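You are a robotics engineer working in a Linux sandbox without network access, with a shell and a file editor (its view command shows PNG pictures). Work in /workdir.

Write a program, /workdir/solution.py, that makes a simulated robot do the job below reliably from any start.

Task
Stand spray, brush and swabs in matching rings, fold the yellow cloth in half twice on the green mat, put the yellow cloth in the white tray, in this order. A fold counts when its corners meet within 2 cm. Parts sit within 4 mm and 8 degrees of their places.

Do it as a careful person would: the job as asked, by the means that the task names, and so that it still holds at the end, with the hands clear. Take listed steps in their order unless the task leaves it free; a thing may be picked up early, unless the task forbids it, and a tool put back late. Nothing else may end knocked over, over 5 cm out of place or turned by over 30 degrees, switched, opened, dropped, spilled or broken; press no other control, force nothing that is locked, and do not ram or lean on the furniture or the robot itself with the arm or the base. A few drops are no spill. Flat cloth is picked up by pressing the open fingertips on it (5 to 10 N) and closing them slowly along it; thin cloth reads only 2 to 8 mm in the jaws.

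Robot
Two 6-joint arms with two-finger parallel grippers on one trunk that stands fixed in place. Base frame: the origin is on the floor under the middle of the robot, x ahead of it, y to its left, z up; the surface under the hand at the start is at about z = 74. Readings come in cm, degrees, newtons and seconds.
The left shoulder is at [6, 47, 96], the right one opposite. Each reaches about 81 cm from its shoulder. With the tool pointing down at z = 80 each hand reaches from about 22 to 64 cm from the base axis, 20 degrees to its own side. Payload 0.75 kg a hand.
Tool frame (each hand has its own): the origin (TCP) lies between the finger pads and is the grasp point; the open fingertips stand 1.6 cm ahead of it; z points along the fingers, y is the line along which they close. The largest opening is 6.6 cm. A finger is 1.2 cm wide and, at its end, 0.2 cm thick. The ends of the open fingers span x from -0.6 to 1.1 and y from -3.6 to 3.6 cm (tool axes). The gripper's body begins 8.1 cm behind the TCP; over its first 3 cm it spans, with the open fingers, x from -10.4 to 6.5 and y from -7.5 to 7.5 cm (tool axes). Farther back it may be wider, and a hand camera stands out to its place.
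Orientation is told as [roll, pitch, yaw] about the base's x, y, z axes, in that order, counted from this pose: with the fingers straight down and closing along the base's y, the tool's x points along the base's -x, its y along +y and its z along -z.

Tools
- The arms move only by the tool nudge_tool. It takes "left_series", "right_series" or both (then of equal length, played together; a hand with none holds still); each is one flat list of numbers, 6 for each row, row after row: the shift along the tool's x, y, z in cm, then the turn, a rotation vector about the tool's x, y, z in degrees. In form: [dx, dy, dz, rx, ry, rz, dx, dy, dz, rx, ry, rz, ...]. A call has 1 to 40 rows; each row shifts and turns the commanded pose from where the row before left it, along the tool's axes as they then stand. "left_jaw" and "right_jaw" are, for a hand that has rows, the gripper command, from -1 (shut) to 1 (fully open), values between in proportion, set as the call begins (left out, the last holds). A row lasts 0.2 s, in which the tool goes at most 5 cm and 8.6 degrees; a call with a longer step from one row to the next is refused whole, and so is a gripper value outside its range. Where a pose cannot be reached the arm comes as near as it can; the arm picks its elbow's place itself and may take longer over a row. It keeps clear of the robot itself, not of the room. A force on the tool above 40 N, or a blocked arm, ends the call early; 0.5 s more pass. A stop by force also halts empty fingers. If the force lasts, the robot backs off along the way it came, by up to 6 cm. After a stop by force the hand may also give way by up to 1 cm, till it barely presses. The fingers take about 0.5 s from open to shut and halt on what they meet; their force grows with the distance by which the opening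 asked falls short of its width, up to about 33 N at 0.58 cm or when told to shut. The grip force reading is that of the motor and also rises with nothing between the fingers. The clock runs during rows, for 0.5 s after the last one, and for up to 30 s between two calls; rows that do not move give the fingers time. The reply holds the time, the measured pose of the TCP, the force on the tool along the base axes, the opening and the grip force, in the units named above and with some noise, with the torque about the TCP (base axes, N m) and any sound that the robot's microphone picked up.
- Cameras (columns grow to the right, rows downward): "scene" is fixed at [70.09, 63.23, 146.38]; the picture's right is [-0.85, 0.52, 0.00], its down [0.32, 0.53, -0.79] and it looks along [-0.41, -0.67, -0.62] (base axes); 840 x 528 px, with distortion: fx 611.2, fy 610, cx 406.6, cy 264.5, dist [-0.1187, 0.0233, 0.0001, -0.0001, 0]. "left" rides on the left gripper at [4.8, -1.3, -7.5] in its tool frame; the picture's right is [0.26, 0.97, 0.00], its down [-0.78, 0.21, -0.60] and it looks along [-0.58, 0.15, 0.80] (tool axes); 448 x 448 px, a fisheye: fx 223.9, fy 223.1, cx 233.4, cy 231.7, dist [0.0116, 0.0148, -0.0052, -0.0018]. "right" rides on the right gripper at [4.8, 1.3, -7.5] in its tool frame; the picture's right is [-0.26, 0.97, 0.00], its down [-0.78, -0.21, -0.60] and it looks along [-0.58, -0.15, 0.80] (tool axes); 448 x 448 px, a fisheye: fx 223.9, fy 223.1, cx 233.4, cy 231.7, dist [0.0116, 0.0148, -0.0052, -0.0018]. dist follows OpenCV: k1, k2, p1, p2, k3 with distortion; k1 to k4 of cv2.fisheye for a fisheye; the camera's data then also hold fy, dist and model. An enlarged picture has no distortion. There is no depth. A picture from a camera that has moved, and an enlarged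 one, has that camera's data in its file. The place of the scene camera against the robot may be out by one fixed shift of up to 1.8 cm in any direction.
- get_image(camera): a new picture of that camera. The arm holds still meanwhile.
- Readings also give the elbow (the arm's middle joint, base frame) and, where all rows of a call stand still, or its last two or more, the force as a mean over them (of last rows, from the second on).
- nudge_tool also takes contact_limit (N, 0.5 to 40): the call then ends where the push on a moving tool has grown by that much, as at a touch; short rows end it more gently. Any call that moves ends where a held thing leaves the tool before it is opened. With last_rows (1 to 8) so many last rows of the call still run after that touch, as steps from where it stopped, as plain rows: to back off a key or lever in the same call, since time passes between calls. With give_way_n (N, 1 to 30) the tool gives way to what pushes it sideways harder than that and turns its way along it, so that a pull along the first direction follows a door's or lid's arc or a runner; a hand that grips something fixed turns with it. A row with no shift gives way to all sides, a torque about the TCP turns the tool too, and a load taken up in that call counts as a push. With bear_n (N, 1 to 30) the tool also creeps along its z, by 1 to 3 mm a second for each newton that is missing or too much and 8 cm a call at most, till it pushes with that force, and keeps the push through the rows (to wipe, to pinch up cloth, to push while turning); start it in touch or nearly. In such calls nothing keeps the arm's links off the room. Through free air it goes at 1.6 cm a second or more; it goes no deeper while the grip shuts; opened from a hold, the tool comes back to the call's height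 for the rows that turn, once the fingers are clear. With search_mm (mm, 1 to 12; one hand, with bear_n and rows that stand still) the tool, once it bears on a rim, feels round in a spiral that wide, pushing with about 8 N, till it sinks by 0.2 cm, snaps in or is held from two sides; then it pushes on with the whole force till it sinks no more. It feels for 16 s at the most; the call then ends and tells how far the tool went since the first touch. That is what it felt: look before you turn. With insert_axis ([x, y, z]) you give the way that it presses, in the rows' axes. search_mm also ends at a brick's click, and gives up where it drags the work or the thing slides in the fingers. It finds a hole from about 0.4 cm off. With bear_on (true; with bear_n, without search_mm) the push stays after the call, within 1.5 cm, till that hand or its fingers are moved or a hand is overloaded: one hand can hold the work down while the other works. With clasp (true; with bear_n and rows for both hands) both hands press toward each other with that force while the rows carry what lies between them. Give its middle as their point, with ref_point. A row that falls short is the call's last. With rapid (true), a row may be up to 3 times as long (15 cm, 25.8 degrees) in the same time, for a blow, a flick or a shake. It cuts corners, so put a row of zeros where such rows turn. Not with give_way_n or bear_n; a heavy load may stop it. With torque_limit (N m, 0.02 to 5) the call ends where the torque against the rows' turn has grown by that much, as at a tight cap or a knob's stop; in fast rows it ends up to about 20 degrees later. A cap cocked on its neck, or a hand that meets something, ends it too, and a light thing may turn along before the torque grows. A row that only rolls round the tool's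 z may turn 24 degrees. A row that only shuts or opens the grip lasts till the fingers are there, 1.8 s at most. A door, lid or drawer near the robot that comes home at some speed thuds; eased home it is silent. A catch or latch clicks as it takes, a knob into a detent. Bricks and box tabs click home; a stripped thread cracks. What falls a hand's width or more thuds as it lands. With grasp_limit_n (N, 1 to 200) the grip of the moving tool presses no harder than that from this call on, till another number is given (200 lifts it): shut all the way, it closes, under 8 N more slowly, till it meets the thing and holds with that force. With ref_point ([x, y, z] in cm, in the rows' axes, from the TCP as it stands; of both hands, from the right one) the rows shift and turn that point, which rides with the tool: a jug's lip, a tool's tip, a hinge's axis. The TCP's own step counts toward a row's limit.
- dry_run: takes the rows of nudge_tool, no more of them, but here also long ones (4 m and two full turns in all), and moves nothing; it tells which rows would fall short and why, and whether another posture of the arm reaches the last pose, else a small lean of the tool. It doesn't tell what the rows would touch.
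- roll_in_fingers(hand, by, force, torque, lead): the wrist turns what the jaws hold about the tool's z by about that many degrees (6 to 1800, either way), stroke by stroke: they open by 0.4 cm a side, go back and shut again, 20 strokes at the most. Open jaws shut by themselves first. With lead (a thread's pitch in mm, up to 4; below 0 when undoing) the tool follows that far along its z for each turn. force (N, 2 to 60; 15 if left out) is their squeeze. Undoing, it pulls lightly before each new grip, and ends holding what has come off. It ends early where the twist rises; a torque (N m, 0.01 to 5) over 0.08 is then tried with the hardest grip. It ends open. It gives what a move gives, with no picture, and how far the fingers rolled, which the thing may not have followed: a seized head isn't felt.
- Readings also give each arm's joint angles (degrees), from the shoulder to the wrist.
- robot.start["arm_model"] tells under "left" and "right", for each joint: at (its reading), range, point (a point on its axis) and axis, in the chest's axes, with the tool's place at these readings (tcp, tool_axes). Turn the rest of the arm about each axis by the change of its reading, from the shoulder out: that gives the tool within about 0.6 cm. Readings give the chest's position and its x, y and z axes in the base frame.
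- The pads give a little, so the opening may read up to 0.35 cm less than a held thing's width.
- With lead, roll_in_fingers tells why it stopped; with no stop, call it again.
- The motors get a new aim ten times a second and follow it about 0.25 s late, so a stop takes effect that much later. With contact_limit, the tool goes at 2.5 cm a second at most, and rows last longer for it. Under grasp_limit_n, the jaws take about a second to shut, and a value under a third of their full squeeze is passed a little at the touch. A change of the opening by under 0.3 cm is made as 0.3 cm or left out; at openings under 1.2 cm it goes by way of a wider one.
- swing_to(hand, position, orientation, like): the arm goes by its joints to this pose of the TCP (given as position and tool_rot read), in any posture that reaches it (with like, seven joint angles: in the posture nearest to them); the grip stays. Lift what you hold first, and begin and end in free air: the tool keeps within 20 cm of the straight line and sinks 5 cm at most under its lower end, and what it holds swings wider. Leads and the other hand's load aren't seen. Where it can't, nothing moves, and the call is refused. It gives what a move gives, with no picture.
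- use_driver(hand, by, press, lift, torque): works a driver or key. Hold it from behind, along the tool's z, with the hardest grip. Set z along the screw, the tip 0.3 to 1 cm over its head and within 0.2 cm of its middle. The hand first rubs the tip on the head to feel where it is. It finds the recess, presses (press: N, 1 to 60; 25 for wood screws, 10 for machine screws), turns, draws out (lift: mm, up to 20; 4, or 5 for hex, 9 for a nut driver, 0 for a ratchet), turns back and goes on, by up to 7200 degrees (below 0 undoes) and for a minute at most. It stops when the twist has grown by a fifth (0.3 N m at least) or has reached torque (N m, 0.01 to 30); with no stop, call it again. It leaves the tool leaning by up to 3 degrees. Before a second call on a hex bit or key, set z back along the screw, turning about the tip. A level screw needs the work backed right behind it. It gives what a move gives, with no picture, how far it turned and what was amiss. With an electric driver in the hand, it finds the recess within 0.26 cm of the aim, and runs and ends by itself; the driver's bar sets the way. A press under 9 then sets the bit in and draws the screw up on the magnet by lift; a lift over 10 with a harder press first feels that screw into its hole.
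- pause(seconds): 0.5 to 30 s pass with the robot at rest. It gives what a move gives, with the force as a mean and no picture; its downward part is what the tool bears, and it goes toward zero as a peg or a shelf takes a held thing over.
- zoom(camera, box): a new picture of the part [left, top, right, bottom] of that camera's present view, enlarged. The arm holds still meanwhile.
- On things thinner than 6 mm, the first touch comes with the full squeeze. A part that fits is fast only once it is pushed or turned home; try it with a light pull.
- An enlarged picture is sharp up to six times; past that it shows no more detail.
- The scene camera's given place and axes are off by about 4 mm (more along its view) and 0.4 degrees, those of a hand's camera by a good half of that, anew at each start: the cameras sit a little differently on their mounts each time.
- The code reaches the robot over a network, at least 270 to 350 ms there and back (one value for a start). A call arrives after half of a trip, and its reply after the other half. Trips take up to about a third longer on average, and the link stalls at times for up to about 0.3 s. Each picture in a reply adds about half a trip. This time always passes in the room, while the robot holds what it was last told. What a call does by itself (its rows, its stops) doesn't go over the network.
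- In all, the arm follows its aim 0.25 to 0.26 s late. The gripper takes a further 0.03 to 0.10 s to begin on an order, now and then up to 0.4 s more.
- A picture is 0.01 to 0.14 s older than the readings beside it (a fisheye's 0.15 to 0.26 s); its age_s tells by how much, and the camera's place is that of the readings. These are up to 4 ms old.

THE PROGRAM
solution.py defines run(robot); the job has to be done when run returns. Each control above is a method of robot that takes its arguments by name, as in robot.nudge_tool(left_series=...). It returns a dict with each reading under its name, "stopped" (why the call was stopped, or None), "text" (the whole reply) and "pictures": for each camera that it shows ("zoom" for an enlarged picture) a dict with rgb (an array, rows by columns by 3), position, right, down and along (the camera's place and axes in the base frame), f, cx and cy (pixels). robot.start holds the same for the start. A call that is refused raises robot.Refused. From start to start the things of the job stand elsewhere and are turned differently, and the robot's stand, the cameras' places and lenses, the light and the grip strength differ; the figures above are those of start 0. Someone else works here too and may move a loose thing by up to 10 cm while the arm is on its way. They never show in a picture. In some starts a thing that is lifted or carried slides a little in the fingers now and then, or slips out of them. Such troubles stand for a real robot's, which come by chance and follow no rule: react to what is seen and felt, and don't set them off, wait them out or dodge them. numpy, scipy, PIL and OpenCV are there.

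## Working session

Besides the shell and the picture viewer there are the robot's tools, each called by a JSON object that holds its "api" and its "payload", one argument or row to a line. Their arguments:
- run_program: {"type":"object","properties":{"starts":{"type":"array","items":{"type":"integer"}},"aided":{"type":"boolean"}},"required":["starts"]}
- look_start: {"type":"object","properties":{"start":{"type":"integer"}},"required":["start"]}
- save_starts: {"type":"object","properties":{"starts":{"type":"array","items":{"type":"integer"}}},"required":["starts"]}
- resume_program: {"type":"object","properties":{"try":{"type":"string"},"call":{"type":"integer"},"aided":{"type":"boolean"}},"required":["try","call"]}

Start 0 reads:
clock: 0.0
left_position: [28.77, 4.1, 105.21]
left_tool_rot: [0.7, 0.3, 0.0]
left_wrist_force: [0.7, 0.2, 0.4]
left_wrist_torque: [0.02, 0.02, -0.01]
left_finger_gap: 6.59
left_gripper_force: 0.0
left_joint angles: [62.0, 28.0, 0.0, 51.5, 0.0, 101.3, 62.0]
left_elbow: [15.11, 29.88, 119.7]
right_position: [33.16, -31.57, 98.54]
right_tool_rot: [-0.3, 0.4, 0.1]
right_wrist_force: [1.1, -0.1, 0.2]
right_wrist_torque: [0.04, 0.03, 0.01]
right_finger_gap: 6.59
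right_gripper_force: 0.0
right_joint angles: [29.6, -6.6, 0.0, 112.0, 0.0, 75.1, 29.5]
right_elbow: [8.2, -45.8, 126.51]
chest position: [-0.0, -0.0, 95.99]
chest axes: [[1.0, 0.0, 0.0], [0.0, 1.0, 0.0], [0.0, 0.0, 1.0]]
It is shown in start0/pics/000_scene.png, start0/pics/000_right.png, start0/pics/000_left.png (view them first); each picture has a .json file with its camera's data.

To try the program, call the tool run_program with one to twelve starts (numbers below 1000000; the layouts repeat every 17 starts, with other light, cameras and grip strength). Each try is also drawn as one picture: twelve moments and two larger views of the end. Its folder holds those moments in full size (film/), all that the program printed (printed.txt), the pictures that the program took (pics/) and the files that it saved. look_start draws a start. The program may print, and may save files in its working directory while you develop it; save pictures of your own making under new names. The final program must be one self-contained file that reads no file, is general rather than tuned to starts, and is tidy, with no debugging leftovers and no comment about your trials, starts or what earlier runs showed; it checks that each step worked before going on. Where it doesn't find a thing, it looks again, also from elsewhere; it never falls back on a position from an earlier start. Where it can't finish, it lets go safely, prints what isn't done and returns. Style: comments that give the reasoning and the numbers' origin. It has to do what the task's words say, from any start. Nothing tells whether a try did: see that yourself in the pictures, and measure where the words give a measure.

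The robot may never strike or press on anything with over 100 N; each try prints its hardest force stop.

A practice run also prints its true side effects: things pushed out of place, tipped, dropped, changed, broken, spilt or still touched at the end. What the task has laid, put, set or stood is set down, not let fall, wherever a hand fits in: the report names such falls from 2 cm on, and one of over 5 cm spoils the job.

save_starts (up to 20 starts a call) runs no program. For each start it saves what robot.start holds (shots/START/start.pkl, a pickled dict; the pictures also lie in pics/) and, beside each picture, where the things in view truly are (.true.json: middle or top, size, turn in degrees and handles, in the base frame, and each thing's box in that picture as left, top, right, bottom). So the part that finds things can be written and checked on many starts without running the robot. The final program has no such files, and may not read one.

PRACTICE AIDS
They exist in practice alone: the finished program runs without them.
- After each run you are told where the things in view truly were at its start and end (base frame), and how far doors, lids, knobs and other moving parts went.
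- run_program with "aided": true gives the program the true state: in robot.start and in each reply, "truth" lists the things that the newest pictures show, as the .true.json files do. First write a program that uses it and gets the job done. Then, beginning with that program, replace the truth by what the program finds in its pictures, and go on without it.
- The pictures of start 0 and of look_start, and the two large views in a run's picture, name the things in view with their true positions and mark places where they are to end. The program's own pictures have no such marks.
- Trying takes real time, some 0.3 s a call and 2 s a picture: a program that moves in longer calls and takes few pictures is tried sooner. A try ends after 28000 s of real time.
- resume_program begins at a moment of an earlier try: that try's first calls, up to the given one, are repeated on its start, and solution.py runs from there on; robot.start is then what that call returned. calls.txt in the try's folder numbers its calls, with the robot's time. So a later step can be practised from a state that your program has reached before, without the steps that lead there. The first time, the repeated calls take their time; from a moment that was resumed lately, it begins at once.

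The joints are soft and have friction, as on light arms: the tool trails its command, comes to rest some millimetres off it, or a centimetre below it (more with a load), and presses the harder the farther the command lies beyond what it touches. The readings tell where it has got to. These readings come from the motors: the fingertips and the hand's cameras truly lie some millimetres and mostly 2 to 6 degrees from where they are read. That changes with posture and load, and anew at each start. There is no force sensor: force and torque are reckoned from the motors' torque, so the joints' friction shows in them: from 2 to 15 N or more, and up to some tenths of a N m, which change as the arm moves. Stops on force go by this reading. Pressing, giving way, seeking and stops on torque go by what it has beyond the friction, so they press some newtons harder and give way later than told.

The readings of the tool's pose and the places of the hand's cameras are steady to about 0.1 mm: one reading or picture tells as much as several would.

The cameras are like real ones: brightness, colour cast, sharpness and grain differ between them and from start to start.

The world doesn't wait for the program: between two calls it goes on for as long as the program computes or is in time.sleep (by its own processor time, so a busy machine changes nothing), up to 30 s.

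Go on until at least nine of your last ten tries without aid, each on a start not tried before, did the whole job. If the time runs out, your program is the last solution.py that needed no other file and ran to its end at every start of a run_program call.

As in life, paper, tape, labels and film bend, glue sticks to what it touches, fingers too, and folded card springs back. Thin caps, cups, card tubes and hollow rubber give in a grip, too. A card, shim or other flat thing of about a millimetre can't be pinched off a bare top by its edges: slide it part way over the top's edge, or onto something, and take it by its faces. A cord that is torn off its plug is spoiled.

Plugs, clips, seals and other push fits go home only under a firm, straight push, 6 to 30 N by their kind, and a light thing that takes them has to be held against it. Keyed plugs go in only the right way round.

```bash
cd /workdir; ls -laR . | head -50; cat start0/pics/*.json; nproc; free -g; python3 -c "import cv2, numpy, scipy; print(cv2.__version__, numpy.__version__, scipy.__version__)"; python3 --version; pip list 2>/dev/null
```

```text
.:
total 16
drwxr-xr-x  4 agent agent 4096 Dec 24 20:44 .
drwxr-xr-x 22 root  root  4096 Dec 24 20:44 ..
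drwxr-xr-x  2 agent agent 4096 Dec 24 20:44 pics
drwxr-xr-x  3 agent agent 4096 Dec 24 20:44 start0

./pics:
total 8
drwxr-xr-x 2 agent agent 4096 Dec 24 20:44 .
drwxr-xr-x 4 agent agent 4096 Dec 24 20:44 ..

./start0:
total 12
drwxr-xr-x 3 agent agent 4096 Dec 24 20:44 .
drwxr-xr-x 4 agent agent 4096 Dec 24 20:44 ..
drwxr-xr-x 2 agent agent 4096 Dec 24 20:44 pics

./start0/pics:
total 1236
drwxr-xr-x 2 agent agent   4096 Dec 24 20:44 .
drwxr-xr-x 3 agent agent   4096 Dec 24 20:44 ..
-rw-r--r-- 1 agent agent    271 Jan  1  1970 000_left.json
-rw-r--r-- 1 agent agent 291163 Jan  1  1970 000_left.png
-rw-r--r-- 1 agent agent    276 Jan  1  1970 000_right.json
-rw-r--r-- 1 agent agent 248719 Jan  1  1970 000_right.png
-rw-r--r-- 1 agent agent    274 Jan  1  1970 000_scene.json
-rw-r--r-- 1 agent agent 697887 Jan  1  1970 000_scene.png
{"position": [24.06, 2.74, 112.74], "right": [-0.2529, 0.9674, 0.0135], "down": [0.7798, 0.1955, 0.5947], "along": [0.5727, 0.1609, -0.8038], "f": 223.9, "cx": 233.4, "cy": 231.7, "fy": 223.1, "dist": [0.0116, 0.0148, -0.0052, -0.0018], "model": "fisheye", "age_s": 0.18}{"position": [28.43, -30.25, 106.02], "right": [0.2569, 0.9664, -0.0061], "down": [0.7796, -0.2036, 0.5922], "along": [0.5711, -0.1569, -0.8058], "f": 223.9, "cx": 233.4, "cy": 231.7, "fy": 223.1, "dist": [0.0116, 0.0148, -0.0052, -0.0018], "model": "fisheye", "age_s": 0.196}{"position": [70.09, 63.23, 146.38], "right": [-0.8518, 0.5238, 0.0], "down": [0.3237, 0.5265, -0.7862], "along": [-0.4118, -0.6697, -0.618], "f": 611.2, "cx": 406.6, "cy": 264.5, "fy": 610.0, "dist": [-0.1187, 0.0233, 0.0001, -0.0001, 0], "model": "radial", "age_s": 0.043}2
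               total        used        free      shared  buff/cache   available
Mem:               3           0           3           0           0           3
Swap:              0           0           0
4.12.0 2.3.5 1.16.1
Python 3.13.15
```

View /workdir/start0/pics/000_scene.png

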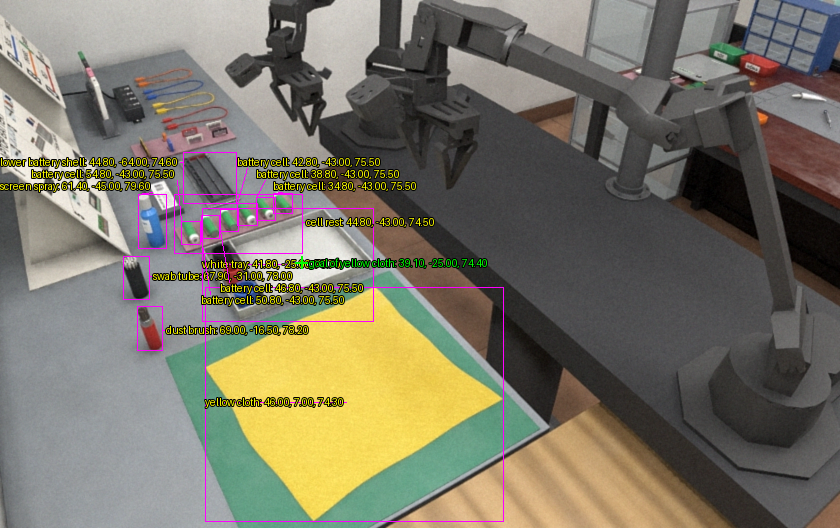

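View /workdir/start0/pics/000_right.png

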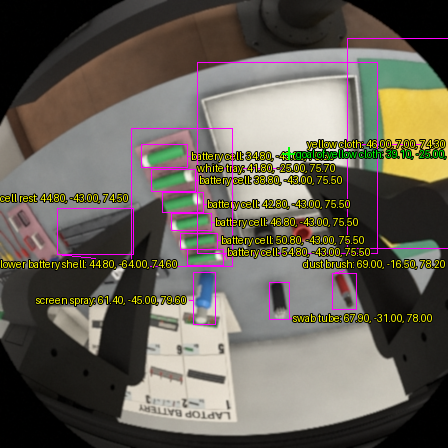

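View /workdir/start0/pics/000_left.png

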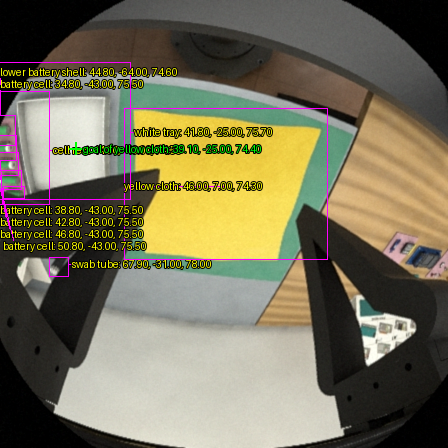

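{"api": "save_starts", "payload": {
  "starts": [0,1,2,3,4,5,6,7,8,9,10,11,12,13,14,15,16]
}}

```text
shots/0: start.pkl, pics/000_scene.true.json, pics/000_right.true.json, pics/000_left.true.json
shots/1: start.pkl, pics/000_scene.true.json, pics/000_right.true.json, pics/000_left.true.json
shots/2: start.pkl, pics/000_scene.true.json, pics/000_right.true.json, pics/000_left.true.json
shots/3: start.pkl, pics/000_scene.true.json, pics/000_right.true.json, pics/000_left.true.json
shots/4: start.pkl, pics/000_scene.true.json, pics/000_right.true.json, pics/000_left.true.json
shots/5: start.pkl, pics/000_scene.true.json, pics/000_right.true.json, pics/000_left.true.json
shots/6: start.pkl, pics/000_scene.true.json, pics/000_right.true.json, pics/000_left.true.json
shots/7: start.pkl, pics/000_scene.true.json, pics/000_right.true.json, pics/000_left.true.json
shots/8: start.pkl, pics/000_scene.true.json, pics/000_right.true.json, pics/000_left.true.json
shots/9: start.pkl, pics/000_scene.true.json, pics/000_right.true.json, pics/000_left.true.json
shots/10: start.pkl, pics/000_scene.true.json, pics/000_right.true.json, pics/000_left.true.json
shots/11: start.pkl, pics/000_scene.true.json, pics/000_right.true.json, pics/000_left.true.json
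shots/12: start.pkl, pics/000_scene.true.json, pics/000_right.true.json, pics/000_left.true.json
shots/13: start.pkl, pics/000_scene.true.json, pics/000_right.true.json, pics/000_left.true.json
shots/14: start.pkl, pics/000_scene.true.json, pics/000_right.true.json, pics/000_left.true.json
shots/15: start.pkl, pics/000_scene.true.json, pics/000_right.true.json, pics/000_left.true.json
shots/16: start.pkl, pics/000_scene.true.json, pics/000_right.true.json, pics/000_left.true.json
```

```bash
cd /workdir; ls -R shots/0; cat shots/0/pics/000_scene.true.json; echo; cat shots/0/pics/000_right.true.json; python3 -c "
import pickle
d=pickle.load(open('shots/0/start.pkl','rb'))
for k,v in d.items():
    if k=='pictures':
        for c,p in v.items(): print(c,{a:(b if a!='rgb' else b.shape) for a,b in p.items()})
    else: print(k,repr(v))
"
```

```text
shots/0:
pics
start.pkl

shots/0/pics:
000_left.json
000_left.png
000_left.true.json
000_right.json
000_right.png
000_right.true.json
000_scene.json
000_scene.png
000_scene.true.json
{"time_s": 0.0, "things": [{"name": "screen spray", "centre": [61.4, -45.0, 79.6], "size": [3.2, 3.2, 11.2], "yaw": 40.0, "tilt": 0, "foot_top_z": [74.0, 85.2], "box": [138, 194, 166, 248]}, {"name": "dust brush", "centre": [69.0, -16.5, 78.2], "size": [2.2, 2.2, 8.5], "yaw": 88.0, "tilt": 0, "foot_top_z": [74.0, 82.5], "box": [137, 306, 162, 350]}, {"name": "swab tube", "centre": [67.9, -31.0, 78.0], "size": [2.8, 2.8, 8.0], "yaw": -88.0, "tilt": 0, "foot_top_z": [74.0, 82.0], "box": [123, 256, 149, 299]}, {"name": "yellow cloth", "centre": [46.0, 7.0, 74.3], "corners": [[27.6, 22.0, 74.3], [31.1, -10.2, 74.3], [63.3, -7.4, 74.3], [59.8, 24.8, 74.3]], "top_z": 74.5, "own_corners": [[27.6, 22.0, 74.3], [31.1, -10.2, 74.3], [63.3, -7.4, 74.3], [59.8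, 24.8, 74.3]], "lies_open": 1.0, "box": [205, 287, 503, 521]}, {"name": "green mat", "top": [47.3, 8.0, 74.2], "size": [41.6, 41.6], "yaw": 90.0}, {"name": "white tray", "top": [39.1, -25.0, 74.4], "size": [19.8, 19.8], "yaw": 90.0}, {"name": "battery cell", "centre": [34.8, -43.0, 75.5], "size": [6.5, 1.8, 1.8], "yaw": -90.0, "tilt": 0, "foot_top_z": [74.6, 76.4], "box": [273, 193, 292, 213]}, {"name": "battery cell", "centre": [38.8, -43.0, 75.5], "size": [6.5, 1.8, 1.8], "yaw": 90.0, "tilt": 0, "foot_top_z": [74.6, 76.4], "box": [256, 197, 275, 220]}, {"name": "white tray", "centre": [41.8, -25.0, 75.7], "size": [20.6, 26.0, 3.4], "yaw": -90.0, "tilt": 0, "foot_top_z": [74.0, 77.4], "box": [202, 208, 373, 321]}, {"name": "battery cell", "centre": [42.8, -43.0, 75.5], "size": [6.5, 1.8, 1.8], "yaw": 90.0, "tilt": 0, "foot_top_z": [74.6, 76.4], "box": [237, 203, 257, 225]}, {"name": "battery cell", "centre": [46.8, -43.0, 75.5], "size": [6.5, 1.8, 1.8], "yaw": -90.0, "tilt": 0, "foot_top_z": [74.6, 76.4], "box": [220, 209, 238, 231]}, {"name": "cell rest", "centre": [44.8, -43.0, 74.5], "size": [9.0, 25.0, 1.0], "yaw": -90.0, "tilt": 0, "foot_top_z": [74.0, 75.0], "box": [174, 194, 302, 253]}, {"name": "battery cell", "centre": [50.8, -43.0, 75.5], "size": [6.5, 1.8, 1.8], "yaw": -90.0, "tilt": 0, "foot_top_z": [74.6, 76.4], "box": [201, 215, 219, 238]}, {"name": "battery cell", "centre": [54.8, -43.0, 75.5], "size": [6.5, 1.8, 1.8], "yaw": 90.0, "tilt": 0, "foot_top_z": [74.6, 76.4], "box": [181, 221, 200, 244]}, {"name": "lower battery shell", "centre": [44.8, -64.0, 74.6], "size": [22.4, 5.6, 1.2], "yaw": -90.0, "tilt": 0, "foot_top_z": [74.0, 75.1], "box": [183, 152, 236, 203]}]}
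{"time_s": 0.0, "things": [{"name": "screen spray", "centre": [61.4, -45.0, 79.6], "size": [3.2, 3.2, 11.2], "yaw": 40.0, "tilt": 0, "foot_top_z": [74.0, 85.2], "box": [193, 272, 215, 324]}, {"name": "dust brush", "centre": [69.0, -16.5, 78.2], "size": [2.2, 2.2, 8.5], "yaw": 88.0, "tilt": 0, "foot_top_z": [74.0, 82.5], "box": [332, 273, 356, 309]}, {"name": "swab tube", "centre": [67.9, -31.0, 78.0], "size": [2.8, 2.8, 8.0], "yaw": -88.0, "tilt": 0, "foot_top_z": [74.0, 82.0], "box": [269, 282, 289, 319]}, {"name": "yellow cloth", "centre": [46.0, 7.0, 74.3], "corners": [[27.6, 22.0, 74.3], [31.1, -10.2, 74.3], [63.3, -7.4, 74.3], [59.8, 24.8, 74.3]], "top_z": 74.5, "own_corners": [[27.6, 22.0, 74.3], [31.1, -10.2, 74.3], [63.3, -7.4, 74.3], [59.8, 24.8, 74.3]], "lies_open": 1.0, "box": [347, 38, 493, 248]}, {"name": "green mat", "top": [47.3, 8.0, 74.2], "size": [41.6, 41.6], "yaw": 90.0}, {"name": "white tray", "top": [39.1, -25.0, 74.4], "size": [19.8, 19.8], "yaw": 90.0}, {"name": "battery cell", "centre": [34.8, -43.0, 75.5], "size": [6.5, 1.8, 1.8], "yaw": -90.0, "tilt": 0, "foot_top_z": [74.6, 76.4], "box": [141, 144, 187, 167]}, {"name": "battery cell", "centre": [38.8, -43.0, 75.5], "size": [6.5, 1.8, 1.8], "yaw": 90.0, "tilt": 0, "foot_top_z": [74.6, 76.4], "box": [151, 169, 195, 191]}, {"name": "white tray", "centre": [41.8, -25.0, 75.7], "size": [20.6, 26.0, 3.4], "yaw": -90.0, "tilt": 0, "foot_top_z": [74.0, 77.4], "box": [197, 62, 377, 253]}, {"name": "battery cell", "centre": [42.8, -43.0, 75.5], "size": [6.5, 1.8, 1.8], "yaw": 90.0, "tilt": 0, "foot_top_z": [74.6, 76.4], "box": [162, 192, 203, 212]}, {"name": "battery cell", "centre": [46.8, -43.0, 75.5], "size": [6.5, 1.8, 1.8], "yaw": -90.0, "tilt": 0, "foot_top_z": [74.6, 76.4], "box": [171, 213, 211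, 230]}, {"name": "cell rest", "centre": [44.8, -43.0, 74.5], "size": [9.0, 25.0, 1.0], "yaw": -90.0, "tilt": 0, "foot_top_z": [74.0, 75.0], "box": [131, 128, 232, 266]}, {"name": "battery cell", "centre": [50.8, -43.0, 75.5], "size": [6.5, 1.8, 1.8], "yaw": -90.0, "tilt": 0, "foot_top_z": [74.6, 76.4], "box": [180, 233, 217, 249]}, {"name": "battery cell", "centre": [54.8, -43.0, 75.5], "size": [6.5, 1.8, 1.8], "yaw": 90.0, "tilt": 0, "foot_top_z": [74.6, 76.4], "box": [187, 249, 223, 265]}, {"name": "lower battery shell", "centre": [44.8, -64.0, 74.6], "size": [22.4, 5.6, 1.2], "yaw": -90.0, "tilt": 0, "foot_top_z": [74.0, 75.1], "box": [57, 208, 133, 254]}]}stopped None
text 'clock: 0.0\nleft_position: [28.77, 4.1, 105.21]\nleft_tool_rot: [0.7, 0.3, 0.0]\nleft_wrist_force: [0.7, 0.2, 0.4]\nleft_wrist_torque: [0.02, 0.02, -0.01]\nleft_finger_gap: 6.59\nleft_gripper_force: 0.0\nleft_joint angles: [62.0, 28.0, 0.0, 51.5, 0.0, 101.3, 62.0]\nleft_elbow: [15.11, 29.88, 119.7]\nright_position: [33.16, -31.57, 98.54]\nright_tool_rot: [-0.3, 0.4, 0.1]\nright_wrist_force: [1.1, -0.1, 0.2]\nright_wrist_torque: [0.04, 0.03, 0.01]\nright_finger_gap: 6.59\nright_gripper_force: 0.0\nright_joint angles: [29.6, -6.6, 0.0, 112.0, 0.0, 75.1, 29.5]\nright_elbow: [8.2, -45.8, 126.51]\nchest position: [-0.0, -0.0, 95.99]\nchest axes: [[1.0, 0.0, 0.0], [0.0, 1.0, 0.0], [0.0, 0.0, 1.0]]'
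clock 0.0
left_position [28.77, 4.1, 105.21]
left_tool_rot [0.7, 0.3, 0.0]
left_wrist_force [0.7, 0.2, 0.4]
left_wrist_torque [0.02, 0.02, -0.01]
left_finger_gap 6.59
left_gripper_force 0.0
left_joint angles [62.0, 28.0, 0.0, 51.5, 0.0, 101.3, 62.0]
left_elbow [15.11, 29.88, 119.7]
right_position [33.16, -31.57, 98.54]
right_tool_rot [-0.3, 0.4, 0.1]
right_wrist_force [1.1, -0.1, 0.2]
right_wrist_torque [0.04, 0.03, 0.01]
right_finger_gap 6.59
right_gripper_force 0.0
right_joint angles [29.6, -6.6, 0.0, 112.0, 0.0, 75.1, 29.5]
right_elbow [8.2, -45.8, 126.51]
chest position [-0.0, -0.0, 95.99]
chest axes [[1.0, 0.0, 0.0], [0.0, 1.0, 0.0], [0.0, 0.0, 1.0]]
scene {'position': array([ 70.09,  63.23, 146.38]), 'right': array([-0.8518,  0.5238,  0.    ]), 'down': array([ 0.3237,  0.5265, -0.7862]), 'along': array([-0.4118, -0.6697, -0.618 ]), 'f': 611.2, 'cx': 406.6, 'cy': 264.5, 'fy': 610.0, 'dist': array([-1.187e-01,  2.330e-02,  1.000e-04, -1.000e-04,  0.000e+00]), 'model': 'radial', 'age_s': 0.043, 'rgb': (528, 840, 3)}
right {'position': array([ 28.43, -30.25, 106.02]), 'right': array([ 0.2569,  0.9664, -0.0061]), 'down': array([ 0.7796, -0.2036,  0.5922]), 'along': array([ 0.5711, -0.1569, -0.8058]), 'f': 223.9, 'cx': 233.4, 'cy': 231.7, 'fy': 223.1, 'dist': array([ 0.0116,  0.0148, -0.0052, -0.0018]), 'model': 'fisheye', 'age_s': 0.196, 'rgb': (448, 448, 3)}
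left {'position': array([ 24.06,   2.74, 112.74]), 'right': array([-0.2529,  0.9674,  0.0135]), 'down': array([0.7798, 0.1955, 0.5947]), 'along': array([ 0.5727,  0.1609, -0.8038]), 'f': 223.9, 'cx': 233.4, 'cy': 231.7, 'fy': 223.1, 'dist': array([ 0.0116,  0.0148, -0.0052, -0.0018]), 'model': 'fisheye', 'age_s': 0.18, 'rgb': (448, 448, 3)}
arm_model {'left': {'at': [62.05, 27.97, 0.0, 51.51, 0.02, 101.31, 62.0], 'range': [[-175.0, 175.0], [-104.0, 70.0], [0.0, 0.0], [2.0, 178.0], [-175.0, 175.0], [-105.0, 126.0], [-175.0, 175.0]], 'point': [[6.0, 47.0, -4.81], [6.0, 47.0, 0.0], [6.0, 47.0, 0.0], [15.06, 29.93, 23.7], [24.28, 12.56, 27.36], [28.89, 3.87, 29.18], [28.82, 4.0, 18.71]], 'axis': [[0.0, 0.0, -1.0], [0.8833, 0.4687, 0.0], [0.0, 0.0, 0.0], [0.8833, 0.4687, 0.0], [-0.4608, 0.8685, -0.1826], [0.8834, 0.4687, -0.0003], [0.0067, -0.012, 0.9999]], 'slides': [False, False, False, False, False, False, False], 'tcp': [28.76, 4.11, 9.21], 'tool_axes': [[-1.0, 0.0001, 0.0059], [0.0001, 0.9999, 0.012], [-0.0059, 0.012, -0.9999]]}, 'right': {'at': [29.62, -6.56, 0.0, 111.97, -0.01, 75.12, 29.48], 'range': [[-175.0, 175.0], [-104.0, 70.0], [0.0, 0.0], [2.0, 178.0], [-175.0, 175.0], [-105.0, 126.0], [-175.0, 175.0]], 'point': [[6.0, -47.0, -4.8], [6.0, -47.0, 0.0], [6.0, -47.0, 0.0], [8.16, -45.77, 30.48], [24.93, -36.24, 25.17], [33.31, -31.48, 22.51], [33.22, -31.52, 12.04]], 'axis': [[0.0, 0.0, 1.0], [-0.4943, 0.8693, 0.0], [0.0, 0.0, 0.0], [-0.4943, 0.8693, 0.0], [0.8381, 0.4765, -0.2657], [-0.4943, 0.8693, -0.0002], [-0.008, -0.0048, -1.0]], 'slides': [False, False, False, False, False, False, False], 'tcp': [33.15, -31.57, 2.54], 'tool_axes': [[-1.0, -0.0017, 0.0072], [-0.0017, 1.0, -0.0047], [-0.0072, -0.0048, -1.0]]}}
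```

```bash
cd /workdir; cat > summ.py <<'E'
import json,pickle
for s in range(17):
    d=pickle.load(open(f'shots/{s}/start.pkl','rb'))
    print('==',s,d['left_position'],d['right_position'],d['scene']['position'] if 'scene' in d else d['pictures']['scene']['position'], d['chest position'], d['arm_model']['left']['point'][1])
    seen={}
    for c in ['scene','left','right']:
        for t in json.load(open(f'shots/{s}/pics/000_{c}.true.json'))['things']:
            k=t['name']+('_top' if 'top' in t else '')
            if k in seen or 'battery cell' in k: continue
            seen[k]=1
            print('  ',k,t.get('centre',t.get('top')),t.get('size'),t.get('yaw'),t.get('corners',''))
E
python3 summ.py
python3 -c "
from PIL import Image
for k in range(3):
    ims=[Image.open(f'shots/{s}/pics/000_scene.png') for s in range(17)[k*6:k*6+6]]
    W=Image.new('RGB',(840*2,528*3))
    for i,m in enumerate(ims): W.paste(m,((i%2)*840,(i//2)*528))
    W.save(f'/tmp/m{k}.png')
"
```

```text
== 0 [28.77, 4.1, 105.21] [33.16, -31.57, 98.54] [ 70.09  63.23 146.38] [-0.0, -0.0, 95.99] [6.0, 47.0, 0.0]
   screen spray [61.4, -45.0, 79.6] [3.2, 3.2, 11.2] 40.0 
   dust brush [69.0, -16.5, 78.2] [2.2, 2.2, 8.5] 88.0 
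   swab tube [67.9, -31.0, 78.0] [2.8, 2.8, 8.0] -88.0 
   yellow cloth [46.0, 7.0, 74.3] None None [[27.6, 22.0, 74.3], [31.1, -10.2, 74.3], [63.3, -7.4, 74.3], [59.8, 24.8, 74.3]]
   green mat_top [47.3, 8.0, 74.2] [41.6, 41.6] 90.0 
   white tray_top [39.1, -25.0, 74.4] [19.8, 19.8] 90.0 
   white tray [41.8, -25.0, 75.7] [20.6, 26.0, 3.4] -90.0 
   cell rest [44.8, -43.0, 74.5] [9.0, 25.0, 1.0] -90.0 
   lower battery shell [44.8, -64.0, 74.6] [22.4, 5.6, 1.2] -90.0 
== 1 [34.68, 7.19, 99.74] [37.06, -27.45, 107.75] [ 43.67  67.55 148.91] [0.01, 0.01, 95.99] [6.0, 47.0, 0.0]
   screen spray [67.2, -24.4, 79.6] [3.2, 3.2, 11.2] -13.0 
   dust brush [61.3, -25.4, 78.2] [2.2, 2.2, 8.5] -84.0 
   swab tube [62.6, -31.8, 78.0] [2.8, 2.8, 8.0] 173.0 
   yellow cloth [46.0, 10.0, 74.3] None None [[29.6, 26.9, 74.3], [29.3, -5.4, 74.3], [61.6, -6.2, 74.3], [61.8, 26.1, 74.3]]
   green mat_top [47.3, 8.0, 74.2] [41.6, 41.6] 90.0 
   white tray_top [39.1, -25.0, 74.4] [19.8, 19.8] 90.0 
   white tray [41.8, -25.0, 75.7] [20.6, 26.0, 3.4] -90.0 
   cell rest [44.8, -43.0, 74.5] [9.0, 25.0, 1.0] -90.0 
== 2 [29.0, 0.92, 103.42] [43.64, -38.26, 104.97] [ 72.25  53.97 148.79] [0.01, 0.01, 96.0] [6.0, 47.0, 0.0]
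   screen spray [71.4, -23.9, 79.6] [3.2, 3.2, 11.2] 0.0 
   dust brush [58.7, -35.9, 78.2] [2.2, 2.2, 8.5] -178.0 
   swab tube [58.8, -26.3, 78.0] [2.8, 2.8, 8.0] -145.0 
   yellow cloth [50.5, -1.5, 74.3] None None [[31.9, 13.1, 74.3], [35.9, -18.9, 74.3], [68.0, -15.5, 74.3], [64.0, 16.5, 74.3]]
   green mat_top [47.3, -2.0, 74.2] [41.6, 41.6] 90.0 
   white tray_top [39.1, -35.0, 74.4] [19.8, 19.8] 90.0 
   white tray [41.8, -35.0, 75.7] [20.6, 26.0, 3.4] -90.0 
   cell rest [44.8, -53.0, 74.5] [9.0, 25.0, 1.0] -90.0 
== 3 [34.17, 9.51, 103.76] [26.33, -77.15, 103.32] [  45.83 -119.24  195.35] [0.02, 0.01, 95.98] [6.0, 47.0, 0.0]
   screen spray [63.0, -22.0, 79.6] [3.2, 3.2, 11.2] 85.0 
   dust brush [58.3, -20.8, 78.2] [2.2, 2.2, 8.5] 3.0 
   swab tube [67.3, -28.1, 78.0] [2.8, 2.8, 8.0] 127.0 
   yellow cloth [45.0, 7.6, 74.3] None None [[26.7, 22.7, 74.3], [30.0, -9.4, 74.3], [62.2, -6.9, 74.3], [58.9, 25.3, 74.3]]
   green mat_top [47.3, 8.0, 74.2] [41.6, 41.6] 90.0 
   white tray_top [39.1, -25.0, 74.4] [19.8, 19.8] 90.0 
   minus contact [35.6, -83.1, 75.5] [0.4, 4.0, 1.8] -90.0 
   bridge contact [42.2, -83.1, 75.5] [0.4, 4.0, 1.8] -90.0 
   contact rest [44.8, -85.5, 74.5] [11.0, 25.0, 1.1] -90.0 
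   lower battery shell [44.8, -64.0, 74.6] [22.4, 5.6, 1.2] -90.0 
   upper battery shell [56.3, -64.0, 74.7] [22.4, 5.6, 1.5] -90.0 
== 4 [35.03, 5.11, 96.98] [23.3, -78.73, 96.61] [  81.53 -101.73  152.08] [0.01, -0.0, 95.99] [6.0, 47.0, 0.0]
   screen spray [63.7, -40.5, 79.6] [3.2, 3.2, 11.2] -136.0 
   dust brush [59.7, -25.6, 78.2] [2.2, 2.2, 8.5] -145.0 
   swab tube [68.8, -22.5, 78.0] [2.8, 2.8, 8.0] -136.0 
   yellow cloth [47.5, 6.2, 74.3] None None [[29.7, 21.9, 74.3], [32.0, -10.4, 74.3], [64.2, -8.8, 74.3], [62.0, 23.4, 74.3]]
   green mat_top [47.3, 3.0, 74.2] [41.6, 41.6] 90.0 
   white tray_top [39.1, -30.0, 74.4] [19.8, 19.8] 90.0 
   minus contact [35.6, -88.1, 75.5] [0.4, 4.0, 1.8] -90.0 
   bridge contact [42.2, -88.1, 75.5] [0.4, 4.0, 1.8] -90.0 
   lower battery shell [44.8, -69.0, 74.6] [22.4, 5.6, 1.2] -90.0 
   contact rest [44.8, -90.5, 74.5] [11.0, 25.0, 1.1] -90.0 
   upper battery shell [56.3, -69.0, 74.7] [22.4, 5.6, 1.5] -90.0 
   white tray [41.8, -30.0, 75.7] [20.6, 26.0, 3.4] -90.0 
   cell rest [44.8, -48.0, 74.5] [9.0, 25.0, 1.0] -90.0 
== 5 [28.91, -1.3, 94.9] [36.66, -33.34, 108.1] [ 77.89 -79.35 140.17] [0.01, 0.01, 96.0] [6.0, 47.0, 0.0]
   screen spray [72.9, -24.1, 79.6] [3.2, 3.2, 11.2] 88.0 
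   dust brush [60.4, -28.3, 78.2] [2.2, 2.2, 8.5] -36.0 
   swab tube [61.7, -41.7, 78.0] [2.8, 2.8, 8.0] 133.0 
   yellow cloth [48.7, -3.0, 74.3] None None [[29.2, 10.5, 74.3], [35.2, -21.3, 74.3], [67.0, -16.0, 74.3], [61.1, 15.8, 74.3]]
   green mat_top [47.3, -2.0, 74.2] [41.6, 41.6] 90.0 
   white tray_top [39.1, -35.0, 74.4] [19.8, 19.8] 90.0 
   white tray [41.8, -35.0, 75.7] [20.6, 26.0, 3.4] -90.0 
   cell rest [44.8, -53.0, 74.5] [9.0, 25.0, 1.0] -90.0 
== 6 [34.94, 5.66, 97.25] [33.72, -31.07, 103.05] [ 68.56  58.17 153.9 ] [0.02, 0.01, 95.99] [6.0, 47.0, 0.0]
   screen spray [61.7, -24.2, 79.6] [3.2, 3.2, 11.2] 8.0 
   dust brush [62.6, -29.8, 78.2] [2.2, 2.2, 8.5] 40.0 
   swab tube [70.8, -25.1, 78.0] [2.8, 2.8, 8.0] -26.0 
   yellow cloth [49.1, 4.6, 74.3] None None [[30.7, 19.5, 74.3], [34.2, -12.6, 74.3], [66.4, -9.7, 74.3], [62.9, 22.4, 74.3]]
   green mat_top [47.3, 8.0, 74.2] [41.6, 41.6] 90.0 
   white tray_top [39.1, -25.0, 74.4] [19.8, 19.8] 90.0 
   white tray [41.8, -25.0, 75.7] [20.6, 26.0, 3.4] -90.0 
   cell rest [44.8, -43.0, 74.5] [9.0, 25.0, 1.0] -90.0 
== 7 [34.81, 6.41, 97.7] [35.29, -33.07, 105.96] [ 82.01  43.8  156.48] [0.01, -0.01, 96.02] [6.0, 47.0, 0.0]
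   screen spray [67.1, -28.9, 79.6] [3.2, 3.2, 11.2] -89.0 
   dust brush [61.1, -39.8, 78.2] [2.2, 2.2, 8.5] 88.0 
   swab tube [60.5, -25.8, 78.0] [2.8, 2.8, 8.0] -92.0 
   yellow cloth [49.2, 7.8, 74.3] None None [[32.6, 24.6, 74.3], [32.7, -7.7, 74.3], [65.0, -8.3, 74.3], [64.9, 24.0, 74.3]]
   green mat_top [47.3, 8.0, 74.2] [41.6, 41.6] 90.0 
   white tray_top [39.1, -25.0, 74.4] [19.8, 19.8] 90.0 
   white tray [41.8, -25.0, 75.7] [20.6, 26.0, 3.4] -90.0 
   cell rest [44.8, -43.0, 74.5] [9.0, 25.0, 1.0] -90.0 
== 8 [35.04, 5.14, 99.82] [45.17, -35.36, 103.11] [ 62.15  55.69 158.12] [-0.01, -0.0, 95.99] [6.0, 47.0, 0.0]
   screen spray [59.1, -27.2, 79.6] [3.2, 3.2, 11.2] 175.0 
   dust brush [71.4, -20.6, 78.2] [2.2, 2.2, 8.5] 16.0 
   swab tube [63.7, -17.4, 78.0] [2.8, 2.8, 8.0] 33.0 
   yellow cloth [46.0, 5.9, 74.3] None None [[28.0, 21.3, 74.3], [30.7, -10.9, 74.3], [62.9, -8.9, 74.3], [60.3, 23.3, 74.3]]
   green mat_top [47.3, 8.0, 74.2] [41.6, 41.6] 90.0 
   white tray_top [39.1, -25.0, 74.4] [19.8, 19.8] 90.0 
   cell rest [44.8, -43.0, 74.5] [9.0, 25.0, 1.0] -90.0 
   white tray [41.8, -25.0, 75.7] [20.6, 26.0, 3.4] -90.0 
   lower battery shell [44.8, -64.0, 74.6] [22.4, 5.6, 1.2] -90.0 
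   upper battery shell [56.3, -64.0, 74.7] [22.4, 5.6, 1.5] -90.0 
== 9 [28.89, 2.4, 107.65] [45.95, -35.71, 97.82] [ 56.46  56.26 159.07] [-0.0, 0.0, 96.01] [6.0, 47.0, 0.0]
   screen spray [60.0, -22.8, 79.6] [3.2, 3.2, 11.2] 149.0 
   dust brush [60.8, -35.2, 78.2] [2.2, 2.2, 8.5] -93.0 
   swab tube [68.4, -33.7, 78.0] [2.8, 2.8, 8.0] -13.0 
   yellow cloth [45.0, 10.9, 74.3] None None [[26.7, 25.9, 74.3], [30.1, -6.2, 74.3], [62.2, -3.5, 74.3], [58.8, 28.6, 74.3]]
   green mat_top [47.3, 8.0, 74.2] [41.6, 41.6] 90.0 
   white tray_top [39.1, -25.0, 74.4] [19.8, 19.8] 90.0 
   cell rest [44.8, -43.0, 74.5] [9.0, 25.0, 1.0] -90.0 
   white tray [41.8, -25.0, 75.7] [20.6, 26.0, 3.4] -90.0 
   lower battery shell [44.8, -64.0, 74.6] [22.4, 5.6, 1.2] -90.0 
   upper battery shell [56.3, -64.0, 74.7] [22.4, 5.6, 1.5] -90.0 
== 10 [34.08, 9.57, 99.8] [26.07, -76.75, 105.98] [ 80.08 -91.67 164.14] [-0.02, -0.0, 95.99] [6.0, 47.0, 0.0]
   screen spray [68.1, -14.7, 79.6] [3.2, 3.2, 11.2] 152.0 
   dust brush [72.3, -28.3, 78.2] [2.2, 2.2, 8.5] -13.0 
   swab tube [62.2, -30.9, 78.0] [2.8, 2.8, 8.0] -96.0 
   yellow cloth [45.4, 7.4, 74.3] None None [[27.6, 23.0, 74.3], [29.9, -9.2, 74.3], [62.2, -7.5, 74.3], [59.8, 24.7, 74.3]]
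   green mat_top [47.3, 8.0, 74.2] [41.6, 41.6] 90.0 
   white tray_top [39.1, -25.0, 74.4] [19.8, 19.8] 90.0 
   minus contact [35.6, -83.1, 75.5] [0.4, 4.0, 1.8] -90.0 
   bridge contact [42.2, -83.1, 75.5] [0.4, 4.0, 1.8] -90.0 
   contact rest [44.8, -85.5, 74.5] [11.0, 25.0, 1.1] -90.0 
   lower battery shell [44.8, -64.0, 74.6] [22.4, 5.6, 1.2] -90.0 
   white tray [41.8, -25.0, 75.7] [20.6, 26.0, 3.4] -90.0 
== 11 [28.84, 2.99, 104.67] [24.97, -77.88, 103.35] [ 13.04 -80.58 178.61] [0.0, -0.0, 96.01] [6.0, 47.0, 0.0]
   screen spray [59.4, -21.9, 79.6] [3.2, 3.2, 11.2] -11.0 
   dust brush [61.1, -36.8, 78.2] [2.2, 2.2, 8.5] 155.0 
   swab tube [58.9, -27.8, 78.0] [2.8, 2.8, 8.0] -26.0 
   yellow cloth [45.3, 7.2, 74.3] None None [[26.5, 21.6, 74.3], [31.0, -10.4, 74.3], [63.0, -6.6, 74.3], [58.5, 25.4, 74.3]]
   green mat_top [47.3, 8.0, 74.2] [41.6, 41.6] 90.0 
   white tray_top [39.1, -25.0, 74.4] [19.8, 19.8] 90.0 
   minus contact [35.6, -83.1, 75.5] [0.4, 4.0, 1.8] -90.0 
   bridge contact [42.2, -83.1, 75.5] [0.4, 4.0, 1.8] -90.0 
   contact rest [44.8, -85.5, 74.5] [11.0, 25.0, 1.1] -90.0 
   lower battery shell [44.8, -64.0, 74.6] [22.4, 5.6, 1.2] -90.0 
   white tray [41.8, -25.0, 75.7] [20.6, 26.0, 3.4] -90.0 
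== 12 [35.04, 5.01, 98.4] [25.7, -77.47, 106.0] [ 76.76 -96.26 158.33] [-0.01, 0.0, 96.0] [6.0, 47.0, 0.0]
   screen spray [67.5, -30.7, 79.6] [3.2, 3.2, 11.2] 66.0 
   dust brush [62.3, -31.6, 78.2] [2.2, 2.2, 8.5] 88.0 
   swab tube [62.9, -17.7, 78.0] [2.8, 2.8, 8.0] 175.0 
   yellow cloth [49.0, 7.6, 74.3] None None [[30.0, 21.7, 74.3], [34.9, -10.2, 74.3], [66.9, -5.9, 74.3], [62.0, 26.0, 74.3]]
   green mat_top [47.3, 8.0, 74.2] [41.6, 41.6] 90.0 
   white tray_top [39.1, -25.0, 74.4] [19.8, 19.8] 90.0 
   minus contact [35.6, -83.1, 75.5] [0.4, 4.0, 1.8] -90.0 
   bridge contact [42.2, -83.1, 75.5] [0.4, 4.0, 1.8] -90.0 
   contact rest [44.8, -85.5, 74.5] [11.0, 25.0, 1.1] -90.0 
   lower battery shell [44.8, -64.0, 74.6] [22.4, 5.6, 1.2] -90.0 
   white tray [41.8, -25.0, 75.7] [20.6, 26.0, 3.4] -90.0 
== 13 [34.85, 6.49, 102.88] [41.21, -37.89, 102.73] [ 81.47  39.32 159.93] [-0.01, -0.02, 96.01] [6.0, 47.0, 0.0]
   screen spray [66.5, -18.6, 79.6] [3.2, 3.2, 11.2] 165.0 
   dust brush [65.7, -30.4, 78.2] [2.2, 2.2, 8.5] -76.0 
   swab tube [60.9, -41.2, 78.0] [2.8, 2.8, 8.0] 7.0 
   yellow cloth [45.7, 5.7, 74.3] None None [[27.6, 21.0, 74.3], [30.5, -11.2, 74.3], [62.7, -9.0, 74.3], [59.8, 23.2, 74.3]]
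   green mat_top [47.3, 8.0, 74.2] [41.6, 41.6] 90.0 
   white tray_top [39.1, -25.0, 74.4] [19.8, 19.8] 90.0 
   cell rest [44.8, -43.0, 74.5] [9.0, 25.0, 1.0] -90.0 
   white tray [41.8, -25.0, 75.7] [20.6, 26.0, 3.4] -90.0 
   lower battery shell [44.8, -64.0, 74.6] [22.4, 5.6, 1.2] -90.0 
   upper battery shell [56.3, -64.0, 74.7] [22.4, 5.6, 1.5] -90.0 
== 14 [28.18, 6.96, 107.16] [25.58, -77.41, 103.05] [ 38.06 -84.4  179.41] [-0.01, -0.0, 95.98] [6.0, 47.0, 0.0]
   screen spray [63.2, -22.1, 79.6] [3.2, 3.2, 11.2] 116.0 
   dust brush [67.5, -30.3, 78.2] [2.2, 2.2, 8.5] -115.0 
   swab tube [58.9, -28.6, 78.0] [2.8, 2.8, 8.0] 77.0 
   yellow cloth [46.5, 6.3, 74.3] None None [[28.2, 21.4, 74.3], [31.5, -10.8, 74.3], [63.7, -8.1, 74.3], [60.4, 24.0, 74.3]]
   green mat_top [47.3, 8.0, 74.2] [41.6, 41.6] 90.0 
   white tray_top [39.1, -25.0, 74.4] [19.8, 19.8] 90.0 
   minus contact [35.6, -83.1, 75.5] [0.4, 4.0, 1.8] -90.0 
   bridge contact [42.2, -83.1, 75.5] [0.4, 4.0, 1.8] -90.0 
   contact rest [44.8, -85.5, 74.5] [11.0, 25.0, 1.1] -90.0 
   lower battery shell [44.8, -64.0, 74.6] [22.4, 5.6, 1.2] -90.0 
   upper battery shell [56.3, -64.0, 74.7] [22.4, 5.6, 1.5] -90.0 
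== 15 [28.92, -2.31, 99.17] [30.02, -37.61, 102.15] [ 71.97 -76.32 142.25] [0.0, -0.0, 96.0] [6.0, 47.0, 0.0]
   screen spray [65.6, -42.1, 79.6] [3.2, 3.2, 11.2] 99.0 
   dust brush [62.4, -29.7, 78.2] [2.2, 2.2, 8.5] -149.0 
   swab tube [59.4, -42.3, 78.0] [2.8, 2.8, 8.0] 51.0 
   yellow cloth [46.4, 0.3, 74.3] None None [[29.2, 16.6, 74.3], [30.3, -15.7, 74.3], [62.6, -15.3, 74.3], [61.5, 17.0, 74.3]]
   green mat_top [47.3, -2.0, 74.2] [41.6, 41.6] 90.0 
   white tray_top [39.1, -35.0, 74.4] [19.8, 19.8] 90.0 
   white tray [41.8, -35.0, 75.7] [20.6, 26.0, 3.4] -90.0 
   cell rest [44.8, -53.0, 74.5] [9.0, 25.0, 1.0] -90.0 
== 16 [34.98, 5.47, 100.36] [41.15, -35.43, 97.56] [ 74.17  51.3  157.23] [0.0, 0.01, 96.01] [6.0, 47.0, 0.0]
   screen spray [60.2, -24.7, 79.6] [3.2, 3.2, 11.2] 162.0 
   dust brush [66.1, -20.2, 78.2] [2.2, 2.2, 8.5] 82.0 
   swab tube [71.7, -24.4, 78.0] [2.8, 2.8, 8.0] -24.0 
   yellow cloth [45.5, 6.0, 74.3] None None [[27.3, 21.2, 74.3], [30.4, -11.0, 74.3], [62.6, -8.6, 74.3], [59.5, 23.6, 74.3]]
   green mat_top [47.3, 8.0, 74.2] [41.6, 41.6] 90.0 
   white tray_top [39.1, -25.0, 74.4] [19.8, 19.8] 90.0 
   cell rest [44.8, -43.0, 74.5] [9.0, 25.0, 1.0] -90.0 
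   white tray [41.8, -25.0, 75.7] [20.6, 26.0, 3.4] -90.0 
   lower battery shell [44.8, -64.0, 74.6] [22.4, 5.6, 1.2] -90.0 
   upper battery shell [56.3, -64.0, 74.7] [22.4, 5.6, 1.5] -90.0 
```

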